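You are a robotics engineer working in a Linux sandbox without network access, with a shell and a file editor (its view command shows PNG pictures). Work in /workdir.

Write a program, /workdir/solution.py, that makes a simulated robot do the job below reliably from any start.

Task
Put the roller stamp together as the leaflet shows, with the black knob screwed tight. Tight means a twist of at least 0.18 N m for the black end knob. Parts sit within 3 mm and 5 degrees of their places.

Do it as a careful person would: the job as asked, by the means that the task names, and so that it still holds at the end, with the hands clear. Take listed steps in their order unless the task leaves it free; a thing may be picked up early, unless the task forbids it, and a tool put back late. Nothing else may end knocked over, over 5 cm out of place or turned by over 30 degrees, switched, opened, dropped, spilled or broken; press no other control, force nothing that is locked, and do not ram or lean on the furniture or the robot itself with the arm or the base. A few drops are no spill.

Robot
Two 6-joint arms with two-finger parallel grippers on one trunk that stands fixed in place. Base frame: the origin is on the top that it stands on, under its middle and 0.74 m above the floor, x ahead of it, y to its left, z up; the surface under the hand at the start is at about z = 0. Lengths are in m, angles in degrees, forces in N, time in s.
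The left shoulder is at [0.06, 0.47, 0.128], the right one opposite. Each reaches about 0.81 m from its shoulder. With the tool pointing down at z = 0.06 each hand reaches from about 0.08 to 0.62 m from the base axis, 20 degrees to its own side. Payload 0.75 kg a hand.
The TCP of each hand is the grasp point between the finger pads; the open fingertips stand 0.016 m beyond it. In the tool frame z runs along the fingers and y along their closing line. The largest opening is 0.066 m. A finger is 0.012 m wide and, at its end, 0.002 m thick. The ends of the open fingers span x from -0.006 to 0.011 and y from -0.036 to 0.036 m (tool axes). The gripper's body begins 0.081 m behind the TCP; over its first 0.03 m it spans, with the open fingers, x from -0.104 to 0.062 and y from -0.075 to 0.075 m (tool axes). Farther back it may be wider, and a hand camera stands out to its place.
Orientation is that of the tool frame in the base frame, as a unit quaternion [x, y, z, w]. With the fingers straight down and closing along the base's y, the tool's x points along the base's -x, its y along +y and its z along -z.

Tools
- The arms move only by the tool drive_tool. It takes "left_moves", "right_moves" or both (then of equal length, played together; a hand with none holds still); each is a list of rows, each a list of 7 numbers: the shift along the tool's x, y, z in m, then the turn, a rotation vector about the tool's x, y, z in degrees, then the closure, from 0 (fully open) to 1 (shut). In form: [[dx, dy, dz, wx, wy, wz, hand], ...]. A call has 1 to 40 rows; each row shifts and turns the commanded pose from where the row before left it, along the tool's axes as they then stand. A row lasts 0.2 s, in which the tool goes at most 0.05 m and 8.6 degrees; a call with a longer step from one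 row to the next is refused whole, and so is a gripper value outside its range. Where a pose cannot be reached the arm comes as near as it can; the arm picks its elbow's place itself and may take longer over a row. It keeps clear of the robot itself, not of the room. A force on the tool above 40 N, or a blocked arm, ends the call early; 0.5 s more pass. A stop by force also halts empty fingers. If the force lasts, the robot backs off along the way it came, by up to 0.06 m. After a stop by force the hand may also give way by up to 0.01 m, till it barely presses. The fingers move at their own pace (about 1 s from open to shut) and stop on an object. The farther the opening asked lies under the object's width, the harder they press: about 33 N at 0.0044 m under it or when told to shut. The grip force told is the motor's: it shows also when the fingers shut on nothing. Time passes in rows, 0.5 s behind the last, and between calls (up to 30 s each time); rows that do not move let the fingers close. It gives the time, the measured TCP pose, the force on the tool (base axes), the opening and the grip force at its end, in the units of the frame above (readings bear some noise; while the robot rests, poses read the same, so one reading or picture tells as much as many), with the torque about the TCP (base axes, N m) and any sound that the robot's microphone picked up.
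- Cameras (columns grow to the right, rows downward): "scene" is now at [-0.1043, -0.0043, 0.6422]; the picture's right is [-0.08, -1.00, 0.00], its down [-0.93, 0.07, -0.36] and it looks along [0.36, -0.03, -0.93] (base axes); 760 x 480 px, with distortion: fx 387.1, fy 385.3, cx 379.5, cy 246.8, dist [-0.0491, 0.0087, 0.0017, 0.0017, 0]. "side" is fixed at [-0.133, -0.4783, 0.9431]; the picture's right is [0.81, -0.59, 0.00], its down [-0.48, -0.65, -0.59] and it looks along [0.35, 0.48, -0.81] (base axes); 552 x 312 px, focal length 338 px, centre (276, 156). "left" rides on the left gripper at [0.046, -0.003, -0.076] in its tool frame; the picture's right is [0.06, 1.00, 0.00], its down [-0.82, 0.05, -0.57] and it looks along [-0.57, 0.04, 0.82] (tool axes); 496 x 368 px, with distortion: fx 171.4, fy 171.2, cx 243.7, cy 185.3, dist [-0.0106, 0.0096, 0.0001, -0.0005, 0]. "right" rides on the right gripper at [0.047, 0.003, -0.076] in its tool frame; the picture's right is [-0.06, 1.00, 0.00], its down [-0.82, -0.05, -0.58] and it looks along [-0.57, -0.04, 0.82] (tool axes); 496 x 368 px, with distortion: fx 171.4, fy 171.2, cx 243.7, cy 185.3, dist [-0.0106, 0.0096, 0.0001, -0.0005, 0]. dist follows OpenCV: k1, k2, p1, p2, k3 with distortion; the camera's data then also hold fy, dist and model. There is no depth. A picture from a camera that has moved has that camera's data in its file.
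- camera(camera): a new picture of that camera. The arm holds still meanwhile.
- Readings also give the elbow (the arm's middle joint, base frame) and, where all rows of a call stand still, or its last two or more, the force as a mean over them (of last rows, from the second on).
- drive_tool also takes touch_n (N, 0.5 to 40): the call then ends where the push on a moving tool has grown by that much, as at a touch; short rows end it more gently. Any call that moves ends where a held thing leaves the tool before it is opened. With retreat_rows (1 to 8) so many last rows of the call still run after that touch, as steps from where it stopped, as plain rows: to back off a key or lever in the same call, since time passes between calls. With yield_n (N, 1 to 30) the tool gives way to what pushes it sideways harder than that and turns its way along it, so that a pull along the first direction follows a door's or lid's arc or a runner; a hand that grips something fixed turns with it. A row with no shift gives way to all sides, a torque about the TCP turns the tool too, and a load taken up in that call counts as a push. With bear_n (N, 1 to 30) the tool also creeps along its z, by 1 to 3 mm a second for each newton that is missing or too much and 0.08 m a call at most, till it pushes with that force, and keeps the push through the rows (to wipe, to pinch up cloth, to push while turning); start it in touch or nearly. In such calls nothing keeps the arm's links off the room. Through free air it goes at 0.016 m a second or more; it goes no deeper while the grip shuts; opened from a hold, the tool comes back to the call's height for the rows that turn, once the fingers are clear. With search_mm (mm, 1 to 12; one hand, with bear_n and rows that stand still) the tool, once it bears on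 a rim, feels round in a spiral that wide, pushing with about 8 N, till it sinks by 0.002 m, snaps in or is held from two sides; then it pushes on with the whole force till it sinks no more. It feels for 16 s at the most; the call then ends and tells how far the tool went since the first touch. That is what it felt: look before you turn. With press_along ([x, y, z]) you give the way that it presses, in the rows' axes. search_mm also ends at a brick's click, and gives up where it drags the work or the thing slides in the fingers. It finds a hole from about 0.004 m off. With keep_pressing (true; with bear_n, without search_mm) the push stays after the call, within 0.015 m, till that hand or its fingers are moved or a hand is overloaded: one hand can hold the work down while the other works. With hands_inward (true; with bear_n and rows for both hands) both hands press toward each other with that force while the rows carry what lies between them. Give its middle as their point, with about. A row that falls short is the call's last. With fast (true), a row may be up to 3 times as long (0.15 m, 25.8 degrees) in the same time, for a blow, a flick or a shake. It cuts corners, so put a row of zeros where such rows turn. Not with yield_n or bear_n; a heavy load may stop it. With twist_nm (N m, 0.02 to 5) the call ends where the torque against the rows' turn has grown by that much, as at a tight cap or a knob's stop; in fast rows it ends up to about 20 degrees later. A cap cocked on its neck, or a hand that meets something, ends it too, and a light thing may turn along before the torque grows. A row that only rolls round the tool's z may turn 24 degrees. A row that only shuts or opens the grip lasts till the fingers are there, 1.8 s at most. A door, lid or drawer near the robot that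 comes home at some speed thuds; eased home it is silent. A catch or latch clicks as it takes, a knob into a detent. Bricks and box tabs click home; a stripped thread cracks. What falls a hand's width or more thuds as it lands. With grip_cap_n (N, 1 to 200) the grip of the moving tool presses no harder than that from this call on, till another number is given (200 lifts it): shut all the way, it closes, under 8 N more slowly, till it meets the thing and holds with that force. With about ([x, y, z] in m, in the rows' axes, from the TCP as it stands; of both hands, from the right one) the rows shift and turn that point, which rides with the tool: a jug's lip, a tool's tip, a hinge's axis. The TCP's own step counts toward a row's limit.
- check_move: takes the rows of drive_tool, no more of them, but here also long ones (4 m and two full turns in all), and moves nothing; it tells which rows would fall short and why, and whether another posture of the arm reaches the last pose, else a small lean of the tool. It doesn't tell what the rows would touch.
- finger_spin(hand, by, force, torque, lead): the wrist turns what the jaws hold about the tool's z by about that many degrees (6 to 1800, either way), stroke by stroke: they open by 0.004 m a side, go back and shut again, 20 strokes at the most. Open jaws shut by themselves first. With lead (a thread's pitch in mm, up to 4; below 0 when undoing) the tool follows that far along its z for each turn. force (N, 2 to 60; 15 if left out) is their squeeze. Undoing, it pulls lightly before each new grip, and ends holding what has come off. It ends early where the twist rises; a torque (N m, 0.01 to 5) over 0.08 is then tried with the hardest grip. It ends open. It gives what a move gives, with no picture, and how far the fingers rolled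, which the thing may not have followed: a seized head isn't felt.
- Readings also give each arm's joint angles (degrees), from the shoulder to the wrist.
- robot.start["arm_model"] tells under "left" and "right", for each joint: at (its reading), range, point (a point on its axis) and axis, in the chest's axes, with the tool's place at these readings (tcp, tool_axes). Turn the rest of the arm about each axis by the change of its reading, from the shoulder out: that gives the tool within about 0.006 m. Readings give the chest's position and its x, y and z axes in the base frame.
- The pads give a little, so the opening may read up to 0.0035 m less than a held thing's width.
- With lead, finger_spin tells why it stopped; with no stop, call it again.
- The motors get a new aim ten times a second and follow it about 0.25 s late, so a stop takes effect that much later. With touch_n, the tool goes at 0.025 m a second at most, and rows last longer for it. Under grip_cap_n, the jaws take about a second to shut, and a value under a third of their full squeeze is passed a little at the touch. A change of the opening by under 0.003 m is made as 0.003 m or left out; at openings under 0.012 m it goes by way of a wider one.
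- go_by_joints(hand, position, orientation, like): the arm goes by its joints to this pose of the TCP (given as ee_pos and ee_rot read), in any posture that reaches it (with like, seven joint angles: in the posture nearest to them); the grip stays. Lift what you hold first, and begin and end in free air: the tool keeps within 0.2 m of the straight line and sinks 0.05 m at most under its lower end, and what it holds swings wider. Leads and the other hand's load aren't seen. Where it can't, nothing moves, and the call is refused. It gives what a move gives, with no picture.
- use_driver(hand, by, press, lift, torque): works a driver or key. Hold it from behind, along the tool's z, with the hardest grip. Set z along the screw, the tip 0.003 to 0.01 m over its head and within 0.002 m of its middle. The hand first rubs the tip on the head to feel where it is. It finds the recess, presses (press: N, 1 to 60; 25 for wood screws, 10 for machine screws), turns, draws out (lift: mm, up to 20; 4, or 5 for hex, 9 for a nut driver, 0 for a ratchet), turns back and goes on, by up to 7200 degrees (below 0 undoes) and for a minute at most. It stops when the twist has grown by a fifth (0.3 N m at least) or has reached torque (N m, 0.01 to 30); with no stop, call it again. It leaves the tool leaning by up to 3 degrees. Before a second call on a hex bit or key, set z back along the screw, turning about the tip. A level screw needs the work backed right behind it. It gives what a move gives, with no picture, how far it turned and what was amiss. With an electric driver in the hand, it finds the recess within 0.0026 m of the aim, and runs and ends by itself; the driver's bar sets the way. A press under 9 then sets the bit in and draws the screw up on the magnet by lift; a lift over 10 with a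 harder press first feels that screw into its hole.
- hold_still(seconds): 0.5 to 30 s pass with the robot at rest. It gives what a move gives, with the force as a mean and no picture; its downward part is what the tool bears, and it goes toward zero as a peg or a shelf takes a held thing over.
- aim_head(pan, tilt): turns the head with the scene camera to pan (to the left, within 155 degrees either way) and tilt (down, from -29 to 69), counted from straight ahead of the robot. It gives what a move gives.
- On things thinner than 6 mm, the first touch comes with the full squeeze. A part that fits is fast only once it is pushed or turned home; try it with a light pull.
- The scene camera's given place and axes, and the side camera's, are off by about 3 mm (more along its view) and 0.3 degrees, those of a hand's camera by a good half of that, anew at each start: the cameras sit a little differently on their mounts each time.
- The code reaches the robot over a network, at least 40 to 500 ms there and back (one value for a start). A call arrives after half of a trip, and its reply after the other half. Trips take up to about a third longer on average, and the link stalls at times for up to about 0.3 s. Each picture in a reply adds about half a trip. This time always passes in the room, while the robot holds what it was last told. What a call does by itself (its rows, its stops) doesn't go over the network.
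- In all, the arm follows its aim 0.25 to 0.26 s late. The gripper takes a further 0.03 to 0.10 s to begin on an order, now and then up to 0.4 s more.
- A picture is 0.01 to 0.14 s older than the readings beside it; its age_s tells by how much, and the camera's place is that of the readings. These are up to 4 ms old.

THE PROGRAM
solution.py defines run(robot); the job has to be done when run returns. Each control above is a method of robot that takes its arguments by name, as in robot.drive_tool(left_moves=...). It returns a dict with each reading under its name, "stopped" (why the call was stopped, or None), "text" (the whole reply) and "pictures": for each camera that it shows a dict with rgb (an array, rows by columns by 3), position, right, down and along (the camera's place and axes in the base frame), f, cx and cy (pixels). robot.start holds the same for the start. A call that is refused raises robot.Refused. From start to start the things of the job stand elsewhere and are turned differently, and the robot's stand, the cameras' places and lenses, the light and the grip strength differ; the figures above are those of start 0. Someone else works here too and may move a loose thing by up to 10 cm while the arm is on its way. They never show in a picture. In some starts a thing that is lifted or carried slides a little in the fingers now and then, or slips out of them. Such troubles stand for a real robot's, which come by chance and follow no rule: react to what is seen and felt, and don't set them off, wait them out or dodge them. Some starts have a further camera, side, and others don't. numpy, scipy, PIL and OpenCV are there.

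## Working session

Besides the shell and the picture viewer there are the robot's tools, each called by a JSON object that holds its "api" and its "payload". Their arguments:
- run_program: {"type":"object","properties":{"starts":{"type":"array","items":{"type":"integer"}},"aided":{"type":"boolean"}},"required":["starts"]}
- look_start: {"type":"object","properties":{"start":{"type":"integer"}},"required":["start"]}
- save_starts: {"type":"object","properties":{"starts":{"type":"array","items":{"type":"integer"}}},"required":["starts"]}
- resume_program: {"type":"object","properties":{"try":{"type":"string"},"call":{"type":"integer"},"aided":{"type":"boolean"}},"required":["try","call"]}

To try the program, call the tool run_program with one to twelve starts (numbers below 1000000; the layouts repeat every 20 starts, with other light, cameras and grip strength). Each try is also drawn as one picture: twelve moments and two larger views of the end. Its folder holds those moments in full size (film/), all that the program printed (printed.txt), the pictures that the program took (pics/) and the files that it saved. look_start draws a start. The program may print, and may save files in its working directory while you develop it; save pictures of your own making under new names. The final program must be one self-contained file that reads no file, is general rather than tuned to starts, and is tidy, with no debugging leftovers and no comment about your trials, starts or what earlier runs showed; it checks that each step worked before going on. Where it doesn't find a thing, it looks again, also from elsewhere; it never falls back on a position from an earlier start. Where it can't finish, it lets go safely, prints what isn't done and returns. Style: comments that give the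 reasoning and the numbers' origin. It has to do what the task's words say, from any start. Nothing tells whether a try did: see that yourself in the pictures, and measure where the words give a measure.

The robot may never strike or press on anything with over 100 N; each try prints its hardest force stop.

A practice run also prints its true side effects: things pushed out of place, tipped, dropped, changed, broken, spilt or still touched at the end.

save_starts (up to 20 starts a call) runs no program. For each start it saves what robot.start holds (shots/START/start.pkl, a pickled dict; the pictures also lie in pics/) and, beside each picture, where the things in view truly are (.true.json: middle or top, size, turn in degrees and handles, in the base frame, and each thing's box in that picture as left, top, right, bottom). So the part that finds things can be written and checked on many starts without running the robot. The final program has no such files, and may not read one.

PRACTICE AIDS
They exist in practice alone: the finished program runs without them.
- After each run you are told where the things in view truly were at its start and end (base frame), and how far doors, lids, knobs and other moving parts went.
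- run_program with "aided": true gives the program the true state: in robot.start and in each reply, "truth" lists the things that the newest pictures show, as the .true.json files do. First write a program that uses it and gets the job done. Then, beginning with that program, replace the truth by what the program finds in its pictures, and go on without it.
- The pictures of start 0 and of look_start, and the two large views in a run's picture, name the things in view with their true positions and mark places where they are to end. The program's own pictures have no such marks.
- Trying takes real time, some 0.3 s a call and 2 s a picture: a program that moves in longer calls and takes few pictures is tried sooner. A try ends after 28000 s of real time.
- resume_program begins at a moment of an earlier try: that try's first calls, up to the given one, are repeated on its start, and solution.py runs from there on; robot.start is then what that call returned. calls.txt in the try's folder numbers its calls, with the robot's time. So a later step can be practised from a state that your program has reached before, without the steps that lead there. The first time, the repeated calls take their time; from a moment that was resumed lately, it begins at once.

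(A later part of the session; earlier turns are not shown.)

```bash
cd /workdir && ls -la . src dev runs | head -120 && wc -l src/*.py && cat dev/go.py && cat dev/build.py && cat dev/pre.py
```

```text
.:
total 136
drwxr-xr-x  9 agent agent  4096 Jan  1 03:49 .
drwxr-xr-x 22 root  root   4096 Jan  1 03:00 ..
drwxr-xr-x  2 agent agent  4096 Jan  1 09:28 dev
drwxr-xr-x  2 agent agent  4096 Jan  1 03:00 pics
drwxr-xr-x 33 agent agent  4096 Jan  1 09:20 runs
drwxr-xr-x 22 agent agent  4096 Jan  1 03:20 shots
-rw-r--r--  1 agent agent 98833 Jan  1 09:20 solution.py
drwxr-xr-x  2 agent agent  4096 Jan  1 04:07 src
drwxr-xr-x  3 agent agent  4096 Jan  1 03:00 start0
drwxr-xr-x  4 agent agent  4096 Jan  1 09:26 tmp

dev:
total 228
drwxr-xr-x 2 agent agent 4096 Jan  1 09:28 .
drwxr-xr-x 9 agent agent 4096 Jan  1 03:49 ..
-rw-r--r-- 1 agent agent 2063 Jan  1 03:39 backl.py
-rw-r--r-- 1 agent agent  822 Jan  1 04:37 build.py
-rw-r--r-- 1 agent agent 1217 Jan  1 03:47 col.py
-rw-r--r-- 1 agent agent  818 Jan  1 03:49 dbg.py
-rw-r--r-- 1 agent agent 1518 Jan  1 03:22 e1.py
-rw-r--r-- 1 agent agent 2467 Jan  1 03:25 e2.py
-rw-r--r-- 1 agent agent 2265 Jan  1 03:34 e3.py
-rw-r--r-- 1 agent agent 1097 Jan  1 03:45 e4.py
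-rw-r--r-- 1 agent agent  858 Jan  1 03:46 fing.py
-rw-r--r-- 1 agent agent 3476 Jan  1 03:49 fing2.py
-rw-r--r-- 1 agent agent 4541 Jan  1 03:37 fitbody.py
-rw-r--r-- 1 agent agent 3524 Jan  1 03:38 fitkin.py
-rw-r--r-- 1 agent agent 1080 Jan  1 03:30 fitplay.py
-rw-r--r-- 1 agent agent  447 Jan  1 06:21 go.py
-rw-r--r-- 1 agent agent  915 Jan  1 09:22 k1.py
-rw-r--r-- 1 agent agent 1712 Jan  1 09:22 k2.py
-rw-r--r-- 1 agent agent  477 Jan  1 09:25 k3.py
-rw-r--r-- 1 agent agent  368 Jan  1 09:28 k4.py
-rw-r--r-- 1 agent agent 1070 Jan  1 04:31 kf.py
-rw-r--r-- 1 agent agent 1127 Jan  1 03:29 kin.py
-rw-r--r-- 1 agent agent  997 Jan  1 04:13 lag.py
-rw-r--r-- 1 agent agent 1276 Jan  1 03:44 lay.py
-rw-r--r-- 1 agent agent 1412 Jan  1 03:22 lib0.py
-rw-r--r-- 1 agent agent 3725 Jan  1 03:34 lib1.py
-rw-r--r-- 1 agent agent  762 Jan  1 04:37 load.py
-rw-r--r-- 1 agent agent 1063 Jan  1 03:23 mont.py
-rw-r--r-- 1 agent agent  365 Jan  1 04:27 mv.py
-rw-r--r-- 1 agent agent 2323 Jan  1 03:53 off.py
-rw-r--r-- 1 agent agent  555 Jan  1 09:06 ov.py
-rw-r--r-- 1 agent agent 4505 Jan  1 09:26 pre.py
-rw-r--r-- 1 agent agent  414 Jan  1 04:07 r1.py
-rw-r--r-- 1 agent agent 1140 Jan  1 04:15 r2.py
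-rw-r--r-- 1 agent agent 1370 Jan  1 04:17 r3.py
-rw-r--r-- 1 agent agent  794 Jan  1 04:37 r4.py
-rw-r--r-- 1 agent agent  992 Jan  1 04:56 r5.py
-rw-r--r-- 1 agent agent 1451 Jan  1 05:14 r6.py
-rw-r--r-- 1 agent agent  334 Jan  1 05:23 r7.py
-rw-r--r-- 1 agent agent 1000 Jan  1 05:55 r8.py
-rw-r--r-- 1 agent agent  557 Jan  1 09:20 r9.py
-rw-r--r-- 1 agent agent  448 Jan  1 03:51 t1.py
-rw-r--r-- 1 agent agent 2289 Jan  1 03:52 t2.py
-rw-r--r-- 1 agent agent  296 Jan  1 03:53 t3.py
-rw-r--r-- 1 agent agent 3667 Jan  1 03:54 t4.py
-rw-r--r-- 1 agent agent 1240 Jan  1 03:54 t5.py
-rw-r--r-- 1 agent agent 3170 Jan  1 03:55 t6.py
-rw-r--r-- 1 agent agent 1966 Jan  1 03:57 t7.py
-rw-r--r-- 1 agent agent  756 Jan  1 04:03 t8.py
-rw-r--r-- 1 agent agent  898 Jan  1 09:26 t9.py
-rw-r--r-- 1 agent agent 3589 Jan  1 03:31 vis0.py
-rw-r--r-- 1 agent agent  532 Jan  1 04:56 z1.py
-rw-r--r-- 1 agent agent  427 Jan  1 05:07 z2.py
-rw-r--r-- 1 agent agent  460 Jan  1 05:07 z3.py
-rw-r--r-- 1 agent agent  673 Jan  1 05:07 z4.py

runs:
total 132
drwxr-xr-x 33 agent agent 4096 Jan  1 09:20 .
drwxr-xr-x  9 agent agent 4096 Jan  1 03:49 ..
drwxr-xr-x  3 agent agent 4096 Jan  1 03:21 002_start3
drwxr-xr-x  4 agent agent 4096 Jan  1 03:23 003_start5
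drwxr-xr-x  4 agent agent 4096 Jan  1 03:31 004_start13
drwxr-xr-x  4 agent agent 4096 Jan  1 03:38 005_start1
drwxr-xr-x  4 agent agent 4096 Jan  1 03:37 005_start6
drwxr-xr-x  4 agent agent 4096 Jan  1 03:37 005_start8
drwxr-xr-x  4 agent agent 4096 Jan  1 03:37 005_start9
drwxr-xr-x  4 agent agent 4096 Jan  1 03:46 006_start1
drwxr-xr-x  4 agent agent 4096 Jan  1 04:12 007_start1
drwxr-xr-x  4 agent agent 4096 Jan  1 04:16 008_start1
drwxr-xr-x  4 agent agent 4096 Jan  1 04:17 009_start1
drwxr-xr-x  4 agent agent 4096 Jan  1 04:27 010_start1
drwxr-xr-x  4 agent agent 4096 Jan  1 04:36 011_start1
drwxr-xr-x  4 agent agent 4096 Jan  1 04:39 012_start1
drwxr-xr-x  4 agent agent 4096 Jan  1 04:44 013_start1
drwxr-xr-x  4 agent agent 4096 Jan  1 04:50 014_start1
drwxr-xr-x  4 agent agent 4096 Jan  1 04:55 015_start1
drwxr-xr-x  4 agent agent 4096 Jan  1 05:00 016_start1
drwxr-xr-x  4 agent agent 4096 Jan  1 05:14 017_start1
drwxr-xr-x  4 agent agent 4096 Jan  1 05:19 018_start1
drwxr-xr-x  4 agent agent 4096 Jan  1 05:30 019_start1
drwxr-xr-x  4 agent agent 4096 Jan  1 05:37 020_start1
drwxr-xr-x  4 agent agent 4096 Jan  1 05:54 021_start1
drwxr-xr-x  4 agent agent 4096 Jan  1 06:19 022_start1
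drwxr-xr-x  4 agent agent 4096 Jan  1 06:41 023_start1
drwxr-xr-x  4 agent agent 4096 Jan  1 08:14 024_start0
drwxr-xr-x  4 agent agent 4096 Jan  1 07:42 024_start17
drwxr-xr-x  4 agent agent 4096 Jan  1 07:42 024_start4
drwxr-xr-x  4 agent agent 4096 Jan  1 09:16 025_start17
drwxr-xr-x  4 agent agent 4096 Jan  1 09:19 026_start17
drwxr-xr-x  4 agent agent 4096 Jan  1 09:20 027_start17

src:
total 108
drwxr-xr-x 2 agent agent  4096 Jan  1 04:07 .
drwxr-xr-x 9 agent agent  4096 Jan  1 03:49 ..
-rw-r--r-- 1 agent agent  2000 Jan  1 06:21 a_geom.py
-rw-r--r-- 1 agent agent 12968 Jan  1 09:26 b_view.py
-rw-r--r-- 1 agent agent 13758 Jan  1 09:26 c_arm.py
-rw-r--r-- 1 agent agent 13417 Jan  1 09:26 d_things.py
-rw-r--r-- 1 agent agent 48162 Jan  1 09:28 e_job.py
   79 src/a_geom.py
  254 src/b_view.py
  254 src/c_arm.py
  257 src/d_things.py
  874 src/e_job.py
 1718 total
KEEP=True
_whole=run
def run(robot):
    if 'STATE' not in globals(): return _whole(robot)
    job=restore(robot,STATE)
    for arm in job.arms:
        if arm.load is not None:
            try:
                part=arm.load
                if slant_of(arm.grip)>17*DEG: job.lay_down(arm)
                else: job.put_on(arm);job.check_on(arm,part)
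            except Trouble as t: print('Mishap',t);job.recover()
    job.assemble();job.finish()
import sys,glob,re,pickle,base64
mode=sys.argv[1] if len(sys.argv)>1 else 'dev'
F=sorted(glob.glob('/workdir/src/*.py'))
s=[open(f).read() for f in F]
if mode=='final':
    t=''.join(l for l in ''.join(s).splitlines(True) if not l.rstrip().endswith('# dev'))
else:
    t=s[0]+open('/workdir/dev/pre.py').read()+''.join(s[1:])
    for m in sys.argv[2:]:
        if ':' in m:
            r,tag=m.split(':');st=pickle.load(open(f'/workdir/runs/{r}/states.pkl','rb'))[tag];print('resume',r,'call',st['calls'])
            t+=f'\nimport base64\nSTATE=pickle.loads(base64.b64decode({base64.b64encode(pickle.dumps(st))!r}))\n'
        else: t+='\n'+open(m).read()
    t+='''
_run=run
def run(robot):
    try: _run(Counting(robot))
    finally: dump()
'''
compile(t,'solution.py','exec')
open('/workdir/solution.py','w').write(t)
import pickle, time, os
LOG=[];DEBUG={'truth':{},'n':0,'ims':[],'rec':[]}
np.set_printoptions(precision=2, suppress=True, linewidth=200)
say=print
def mmdeg(v): return np.asarray(v)/np.r_[[MM]*3,[DEG]*3]
def note_truth(reply):
    DEBUG['n']+=1
    T={}
    for t in reply.get('truth',[]) or []: T.setdefault(t['name'],[]).append(t)
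    DEBUG['truth'].update(T)
def note_sound(reply):
    for l in (reply.get('text') or '').splitlines():
        if any(w in l.lower() for w in('sound','heard','crack','thud','click','microphone')): print('   SOUND',reply.get('time'),l[:200])
def overlay(view,shape,T,size=70,k=3,centre=None,text=None):
    P,a=shape.outline(apply(inv(T),view.eye)); px=view.pixels(apply(T,P))
    c=np.round((px.min(0)+px.max(0))/2 if centre is None else centre).astype(int)
    im=np.clip(view.rgb*200,0,255).astype(np.uint8)[:,:,::-1]
    M=np.array([[k,0,k*(size-c[0])],[0,k,k*(size-c[1])]],float)
    im=cv2.warpAffine(im,M,(int(2*size*k),int(2*size*k)),flags=cv2.INTER_CUBIC)
    for p,s in zip(px,view.shows(px)|shape.in_hand):
        cv2.circle(im,tuple(np.clip(np.round((p*k+M[:,2])*16),-1e6,1e6).astype(int).tolist()),12,(255,60,0) if s else (0,0,255),-1,cv2.LINE_AA,4)
    if text: cv2.putText(im,text,(3,14),0,0.42,(255,0,255),1)
    return im
def show(tag,view,shape,fit,before=None,extra=None):
    name=getattr(shape,'name','');i=len(DEBUG['ims']);T=fit.pose
    o=f'  [{i}] {tag} {name} score {fit.score:.2f} n {fit.count} at {T[:3,3]/MM} tilt {angle_between(T[:3,2],Z)/DEG:.1f}'
    key=[k for k in DEBUG['truth'] if name and k.endswith(name.split()[-1]) and (not name.endswith('wheel') or k.startswith(name[:4]))]
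    if key:
        def c(t): return np.array(t['centre']) if name!='body' else np.r_[t['centre'][:2],0]+0.047*turn(Z*t['yaw']*DEG)@X
        t=min(DEBUG['truth'][key[0]],key=lambda t:norm(T[:3,3]-c(t)))
        o+=f" | err {(T[:3,3]-c(t))/MM} true tilt {t.get('tilt',0)}"
        if name in('body','side plate'): o+=f" yaw err {wrapped(2*(heading(T[:3,0])-t['yaw']*DEG))/2/DEG:.1f}"
    if before is not None: o+=f' | moved {mmdeg(gap(before,T))}'
    if extra is not None: o+=f' | {np.round(extra,2)}'
    print(o)
    big=name=='body' or name=='side plate' or np.ptp(view.pixels(apply(T,shape.outline(apply(inv(T),view.eye))[0])),axis=0).max()>100
    DEBUG['ims'].append(overlay(view,shape,T,*((120,1.25) if big else (60,2.5)),text=f'{i} {tag} {name} {fit.score:.2f}'))
    if KEEP:
        d=dict(view.__dict__);d['rgb']=view.rgb.astype(np.float16);DEBUG['rec'].append((i,tag,name,d,T,before))
KEEP=False
def dump():
    ims=DEBUG['ims']
    for p in range(0,len(ims),24):
        part=ims[p:p+24];M=np.zeros((300*((len(part)+5)//6),1800,3),np.uint8)
        for k,im in enumerate(part): M[k//6*300:k//6*300+300,k%6*300:k%6*300+300]=im
        cv2.imwrite(f'fits{p//24}.jpg',M,[1,90])
    pickle.dump((LOG,DEBUG['rec']),open('log.pkl','wb'))
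    if 'job' in DEBUG: mark(DEBUG['job'],'end')
    pickle.dump(STATES,open('states.pkl','wb'))
STATES={};CALLS=[0]
class Counting:
    def __init__(s,r): s._r=r
    def __getattr__(s,k):
        v=getattr(s._r,k)
        if k in('start','Refused'): return v
        def f(**a):
            CALLS[0]+=1;return v(**a)
        return f
def things(job): return [job.body]+job.fitted+job.loose
def mark(job,tag):
    DEBUG['job']=job
    st=dict(calls=CALLS[0],arms=[{k:(v.name if k=='load' and v else v) for k,v in a.__dict__.items() if k not in('robot','reply')} for a in job.arms],
            poses={t.name:t.pose for t in things(job)},loose=[t.name for t in job.loose],fitted=[t.name for t in job.fitted],
            rest={k:getattr(job,k) for k in('boards','ribs','leaflet','twist')},held=[t.name for t in things(job) if t.was_held],aside=[t.name for t in job.laid_aside])
    STATES[tag]=copy.deepcopy(st);print('#### mark',tag,'call',CALLS[0],'time',max(a.reply['time'] for a in job.arms))
def restore(robot,st):
    init=Arm.__init__
    Arm.__init__=lambda s,r,side: s.__dict__.update(robot=r,reply={'time':0})
    job=Job(robot);Arm.__init__=init
    T={t.name:t for t in things(job)}
    for a,d in zip(job.arms,st['arms']):
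        a.__dict__.update(d);a.load=T.get(a.load)
    for n,p in st['poses'].items(): T[n].pose=p
    job.loose=[T[n] for n in st['loose']];job.fitted=[T[n] for n in st['fitted']]
    for n in st.get('held',[]): T[n].was_held=True
    job.laid_aside=[T[n] for n in st.get('aside',[])]
    job.__dict__.update(st['rest']);CALLS[0]=st['calls'];DEBUG['job']=job
    return job
```

```bash
cd /workdir && cat src/a_geom.py src/b_view.py
```

```text
import contextlib
import copy

import cv2
import numpy as np
from scipy import ndimage
from scipy.optimize import least_squares
from scipy.spatial.transform import Rotation

MM = 0.001
DEG = np.pi / 180
X, Y, Z = np.eye(3)
inv = np.linalg.inv
norm = np.linalg.norm


# ---------------------------------------------------------------- geometry

def unit(v):
    return v / np.maximum(norm(v, axis=-1, keepdims=True), 1e-12)


def pose(rotation=np.eye(3), place=(0, 0, 0)):
    matrix = np.eye(4)
    matrix[:3, :3], matrix[:3, 3] = rotation, place
    return matrix


def shift(vector):
    return pose(place=vector)


def turn(vector):
    """Rotation matrix of a rotation vector."""
    return cv2.Rodrigues(np.asarray(vector, float))[0]


def turn_vector(rotation):
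    return Rotation.from_matrix(rotation).as_rotvec()


def turn_onto(a, b):
    """The smallest rotation that takes direction a to direction b."""
    return turn(unit(np.cross(a, b)) * angle_between(a, b))


def angle_between(a, b):
    return np.arctan2(norm(np.cross(a, b)), np.dot(a, b))


def heading(direction):
    return np.arctan2(direction[1], direction[0])


def wrapped(angle):
    return (angle + np.pi) % (2 * np.pi) - np.pi


def apply(matrix, points):
    return np.asarray(points) @ matrix[:3, :3].T + matrix[:3, 3]


def moved(matrix, step):
    """The pose shifted by step[:3] and turned about its own origin by step[3:], both in base axes."""
    return pose(turn(step[3:6]) @ matrix[:3, :3], matrix[:3, 3] + step[:3])


def gap(start, end):
    """The step that moved() needs to get from one pose to another."""
    return np.r_[end[:3, 3] - start[:3, 3], turn_vector(end[:3, :3] @ start[:3, :3].T)]


def upright(place, yaw=0.0):
    return pose(turn(Z * yaw), place)


def pointing_down(camera_side, lean=0.0):
    """Tool axes with the fingers down and the camera toward a heading; lean swings the tips to the camera's side."""
    return turn(Z * camera_side) @ np.diag([1.0, -1.0, -1.0]) @ turn(Y * lean)


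# ---------------------------------------------------------------- pictures

def tint(red, green, blue, spread, palest=0.55):
    """A test for a material by its share of each colour, which shadows leave alone and gloss only pales."""
    hue = np.array([red, green, blue], np.float32) - 1 / 3

    def likeness(rgb):
        off = (rgb + 0.01) / (rgb.sum(-1, keepdims=True) + 0.03) - 1 / 3
        depth = np.clip(off @ hue / max(hue @ hue, 1e-9), palest, 1.4)
        return np.exp(-0.5 * ((off - depth[..., None] * hue) ** 2).sum(-1) / spread ** 2)
    return likeness


def ramp(value, zero, one):
    return np.clip((value - zero) / (one - zero), 0, 1)


# Colours as measured with the table set to (1, 1, 1).
TEAL = tint(0.15, 0.41, 0.44, 0.035, 0.65)
YELLOW = tint(0.47, 0.39, 0.14, 0.025, 0.75)
PINK = tint(0.43, 0.24, 0.33, 0.022, 0.65)
RED = tint(0.57, 0.24, 0.19, 0.025, 0.45)
FELT = tint(0.297, 0.359, 0.344, 0.014, 0.9)
WOOD = tint(0.39, 0.345, 0.265, 0.015, 0.7)
GREY = tint(1 / 3, 1 / 3, 1 / 3, 0.025)


def WHITE(rgb):
    return GREY(rgb) * ramp(rgb.min(-1), 0.15, 0.5)


def BLACK(rgb):
    return ramp(rgb.max(-1), 0.48, 0.28)


def GLOSSY_BLACK(rgb):
    """Gloss makes the knob as bright as the felt, but never as green."""
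    red, green = rgb[..., 0], rgb[..., 1]
    return ramp(rgb.max(-1), 0.65, 0.4) * ramp((green - red) / (green + red + 0.15), 0.08, 0.04)


class View:
    """A picture in the table's white, with the camera's lens and pose."""

    def __init__(self, picture):
        rgb = picture["rgb"].astype(np.float32)
        sample = rgb[::4, ::4].reshape(-1, 3)
        pale = sample.min(1)
        self.rgb = rgb / np.median(sample[pale >= np.percentile(pale, 80)], axis=0).astype(np.float32)
        axes = np.array([picture["right"], picture["down"], picture["along"]]).T
        self.pose = pose(Rotation.from_matrix(axes).as_matrix(), picture["position"])
        self.lens = np.array([[picture["f"], 0, picture["cx"]],
                              [0, picture.get("fy", picture["f"]), picture["cy"]], [0, 0, 1.0]])
        self.bend = np.array(picture.get("dist", np.zeros(5)), float)
        self.covered = np.zeros(rgb.shape[:2], np.uint8)

    @property
    def eye(self):
        return self.pose[:3, 3]

    def pixels(self, points):
        """Where points of the base frame show; those far outside the field of view land off the picture."""
        local = (np.asarray(points) - self.eye) @ self.pose[:3, :3]
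        depth = np.maximum(local[..., 2], 1e-4)
        x, y = np.clip(local[..., 0] / depth, -2.5, 2.5), np.clip(local[..., 1] / depth, -2.5, 2.5)
        k1, k2, p1, p2, k3 = self.bend
        r2 = np.minimum(x * x + y * y, 3.5)
        scale = 1 + r2 * (k1 + r2 * (k2 + r2 * k3))
        bent = np.stack([x * scale + 2 * p1 * x * y + p2 * (r2 + 2 * x * x),
                         y * scale + 2 * p2 * x * y + p1 * (r2 + 2 * y * y)], -1)
        return bent * np.diag(self.lens)[:2] + self.lens[:2, 2]

    def colours(self, pixels):
        """Colours at a 2-D array of pixel places."""
        return cv2.remap(self.rgb, pixels.astype(np.float32), None, cv2.INTER_LINEAR, borderMode=cv2.BORDER_REPLICATE)

    def shows(self, pixels):
        """Which pixel places lie in the picture and not behind something known."""
        height, width = self.covered.shape
        column, row = np.round(pixels[..., 0]).astype(int), np.round(pixels[..., 1]).astype(int)
        inside = (column > 2) & (column < width - 3) & (row > 2) & (row < height - 3)
        return inside & (self.covered[np.clip(row, 0, height - 1), np.clip(column, 0, width - 1)] == 0)

    def paint(self, mask, points, margin=0):
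        """Marks the convex hull of the points in a mask of the picture's size."""
        hull = cv2.convexHull(np.round(self.pixels(points) * 16).astype(np.int32))
        cv2.fillConvexPoly(mask, hull, 1, shift=4)
        if margin:
            cv2.polylines(mask, [hull], True, 1, 2 * margin, shift=4)
        return mask


# ---------------------------------------------------------------- outlines and their fit

def beyond(a, b):
    """Signed distance from the quadrant in which a and b are both negative."""
    return np.hypot(np.maximum(a, 0), np.maximum(b, 0)) + np.minimum(np.maximum(a, b), 0)


class Prism:
    """An upright solid over a rectangle with rounded corners; a circle is the limiting case. Sizes in mm."""

    def __init__(self, back, front, half_width, radii, bottom, top, bevel=0.0, pitch=1.5):
        corners = [(front - radii[1], 1, radii[1]), (back + radii[0], 1, radii[0]),
                   (back + radii[0], -1, radii[0]), (front - radii[1], -1, radii[1])]
        angles = np.linspace(0, 90 * DEG, 25) + np.arange(4)[:, None] * 90 * DEG
        path = np.concatenate([x + 1j * side * (half_width - radius) + (radius - bevel) * np.exp(1j * arc)
                               for (x, side, radius), arc in zip(corners, angles)])
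        path, angles = np.r_[path, path[0]], np.r_[angles.ravel(), 360 * DEG]
        length = np.r_[0, np.cumsum(np.abs(np.diff(path)))]
        marks = np.linspace(0, length[-1], max(20, int(length[-1] / pitch)), endpoint=False)
        path, angles = np.interp(marks, length, path), np.interp(marks, length, angles)
        self.rim = np.c_[path.real, path.imag, 0 * marks] * MM
        self.outward = np.c_[np.cos(angles), np.sin(angles), 0 * marks]
        self.bottom, self.top, self.bevel = (bottom + bevel) * MM, (top - bevel) * MM, bevel * MM
        self.corners = np.vstack([self.rim + self.outward * self.bevel + Z * z * MM for z in (bottom, top)])
        self.middle = np.array([back + front, 0, bottom + top]) * MM / 2
        self.half, self.radii = np.array([front - back, 2 * half_width, top - bottom]) * MM / 2, np.array(radii) * MM

    def distance(self, points):
        """How far the points are from the solid; below zero inside it."""
        points = points - self.middle
        radius = np.where(points[..., 0] < 0, *self.radii)
        x, y, above = np.moveaxis(np.abs(points) - self.half, -1, 0)
        beside = beyond(x + radius, y + radius) - radius
        return beyond(beside, above)

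    def edges(self, eye, kinds):
        """Points on the edges seen from the eye, and for each the direction out of the solid, across the sight line.

        Kinds: 'far' and 'near' halves of the top's rim, the 'foot', and the two 'flanks' of the silhouette.
        """
        facing = ((eye - self.rim) * self.outward).sum(1) > 0
        along = np.cross(Z, self.outward)
        above, below = eye[2] > self.top, eye[2] < self.bottom
        top, foot = self.rim + Z * self.top, self.rim + Z * self.bottom
        flanks = np.flatnonzero(facing != np.roll(facing, 1))
        heights = np.arange(self.bottom + MM, self.top - 0.5 * MM, 1.5 * MM)
        lines = {"far": (top[facing != above], along[facing != above] * (1 if above else -1)),
                 "near": (top[facing & above], along[facing & above]),
                 "foot": (foot[facing != below], along[facing != below] * (-1 if below else 1)),
                 "flanks": ((self.rim[flanks, None] + Z * heights[:, None]).reshape(-1, 3),
                            np.repeat(np.where(facing[flanks], -1, 1), len(heights))[:, None] * Z)}
        points, tangents = (np.vstack([lines[kind][i] for kind in kinds]) for i in (0, 1))
        across = unit(np.cross(tangents, eye - points))
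        return points + across * self.bevel, across

    def blocks(self, eye, points):
        """Which sight lines from the eye through the points meet the solid."""
        rays = points - eye
        normals = np.vstack([self.outward, Z, -Z])
        room = np.r_[((self.rim - eye) * self.outward).sum(1), self.top - eye[2], eye[2] - self.bottom] + self.bevel
        speed = rays @ normals.T
        with np.errstate(divide="ignore", invalid="ignore"):
            at = room / speed
        return np.where(speed < 0, at, 0).max(1) < np.where(speed > 0, at, np.inf).min(1)


def cylinder(radius, bottom, top, x=0.0):
    return Prism(x - radius, x + radius, radius, (radius, radius), bottom, top)


TOP = ("far", "near")
SILHOUETTE = ("far", "foot", "flanks")


def joined(*pieces):
    return tuple(np.vstack(column) for column in zip(*pieces))


def hollow(piece):
    """An outline with its material on the other side: a hole, or a pin in front of the material."""
    return piece[0], -piece[1]


def clear_of(piece, eye, *solids):
    keep = ~np.any([solid.blocks(eye, piece[0] + piece[1] * 0.5 * MM) for solid in solids], axis=0)
    return piece[0][keep], piece[1][keep]


def match_edges(view, shape, placed, reach, slide=(0.0, 0.0)):
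    """Seeks the picture's edge across each visible point of an outline, up to reach pixels away.

    An edge is a peak of the colour gradient that has the shape's material just inside it.
    Returns the points (base frame), their outward directions scaled to pixels per metre, the search
    directions in the picture, the offsets found (pixels) and the edges' strengths (0 to 1).
    """
    points, across = shape.outline(apply(inv(placed), view.eye))
    points, across = apply(placed, points), across @ placed[:3, :3].T
    pixels = view.pixels(points)
    stretch = (view.pixels(points + across * 1e-5) - pixels) / 1e-5
    pixels += slide
    seen = view.shows(pixels) | shape.in_hand
    points, across, pixels, stretch = points[seen], across[seen], pixels[seen], stretch[seen]
    way = unit(stretch)
    if not seen.any():
        return points, across, way, np.zeros(0), np.zeros(0)
    steps = np.arange(-reach - 3, reach + 3.01, 0.25)
    colours = view.colours(pixels[:, None] + steps[:, None] * way[:, None])
    slope = 4 * norm(ndimage.gaussian_filter1d(colours, 2.5, axis=1, order=1, mode="nearest"), axis=2)
    before, here, after = slope[:, 11:-13], slope[:, 12:-12], slope[:, 13:-11]
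    strength = here / (here + 0.08) * shape.material(colours[:, 4:-20]) * ((here >= before) & (here > after))
    best = np.arange(len(points)), np.argmax(strength * np.exp(-0.5 * (steps[12:-12] / reach) ** 2), axis=1)
    summit = 0.5 * (before - after)[best] / np.minimum((before - 2 * here + after)[best], -1e-6)
    offsets = steps[12:-12][best[1]] + 0.25 * np.clip(summit, -0.5, 0.5)
    return points, across * norm(stretch, axis=1)[:, None], way, offsets, strength[best]


class Fit:
    """The pose at which a shape's outline lies on the edges in one or more views.

    prior is the expected pose and spread its uncertainty (x, y, z, and turns about them). The last view
    is the reference; each earlier one may slide by about a pixel, the error left in its camera's pose.
    """

    def __init__(self, views, shape, prior, spread, reaches=(8, 5, 3, 2, 1.5), start=None):
        self.pose = prior if start is None else start
        extras = np.zeros((len(views), 3))
        # Per view: the slide, and a blur's outward push on all edges (pixels).
        stiffness = np.tile([1 / 1.0, 1 / 1.0, 1 / 0.2], (len(views), 1))
        stiffness[-1, :2] = 1e3
        stiffness = np.r_[1 / np.asarray(spread), stiffness.ravel()]
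        for reach in reaches:
            self.matches = [match_edges(view, shape, self.pose, reach, extra[:2]) for view, extra in zip(views, extras)]
            rows = []
            for i, (points, across, way, offsets, strength) in enumerate(self.matches):
                own = np.zeros((len(points), len(views), 3))
                own[:, i] = np.c_[way, np.ones(len(points))]
                rows.append(np.c_[across, np.cross(points - self.pose[:3, 3], across),
                                  own.reshape(len(points), extras.size), offsets - extras[i, 2], strength])
            rows = np.vstack(rows)
            slopes, offsets, strength = rows[:, :-2], rows[:, -2], rows[:, -1]
            state = np.r_[gap(prior, self.pose), extras.ravel()]
            step = np.zeros(len(state))
            for scale in reach * np.array([0.7, 0.5, 0.35, 0.25, 0.25]):
                # Neighbouring points err together, so each counts as good to twice the scale only.
                weights = strength / (1 + ((offsets - slopes @ step) / scale) ** 2) ** 2 / (2 * scale) ** 2
                normal = slopes.T @ (slopes * weights[:, None]) + np.diag(stiffness ** 2)
                step = np.linalg.solve(normal, slopes.T @ (weights * offsets) - stiffness ** 2 * state)
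            self.pose = moved(self.pose, step)
            extras += step[6:].reshape(-1, 3)
        self.count = len(offsets)
        self.extras = extras  # dev
        self.score = np.sum(strength * np.exp(-0.5 * ((offsets - slopes @ step) / 0.5) ** 2)) / max(self.count, 30)
        self.spread = np.sqrt(np.diag(inv(normal))[:6])  # dev


class Shape:
    """What a thing looks like: its outline as seen from an eye in its own frame, and its material."""

    def __init__(self, outline, material, in_hand=False):
        self.outline, self.material, self.in_hand = outline, material, in_hand
```

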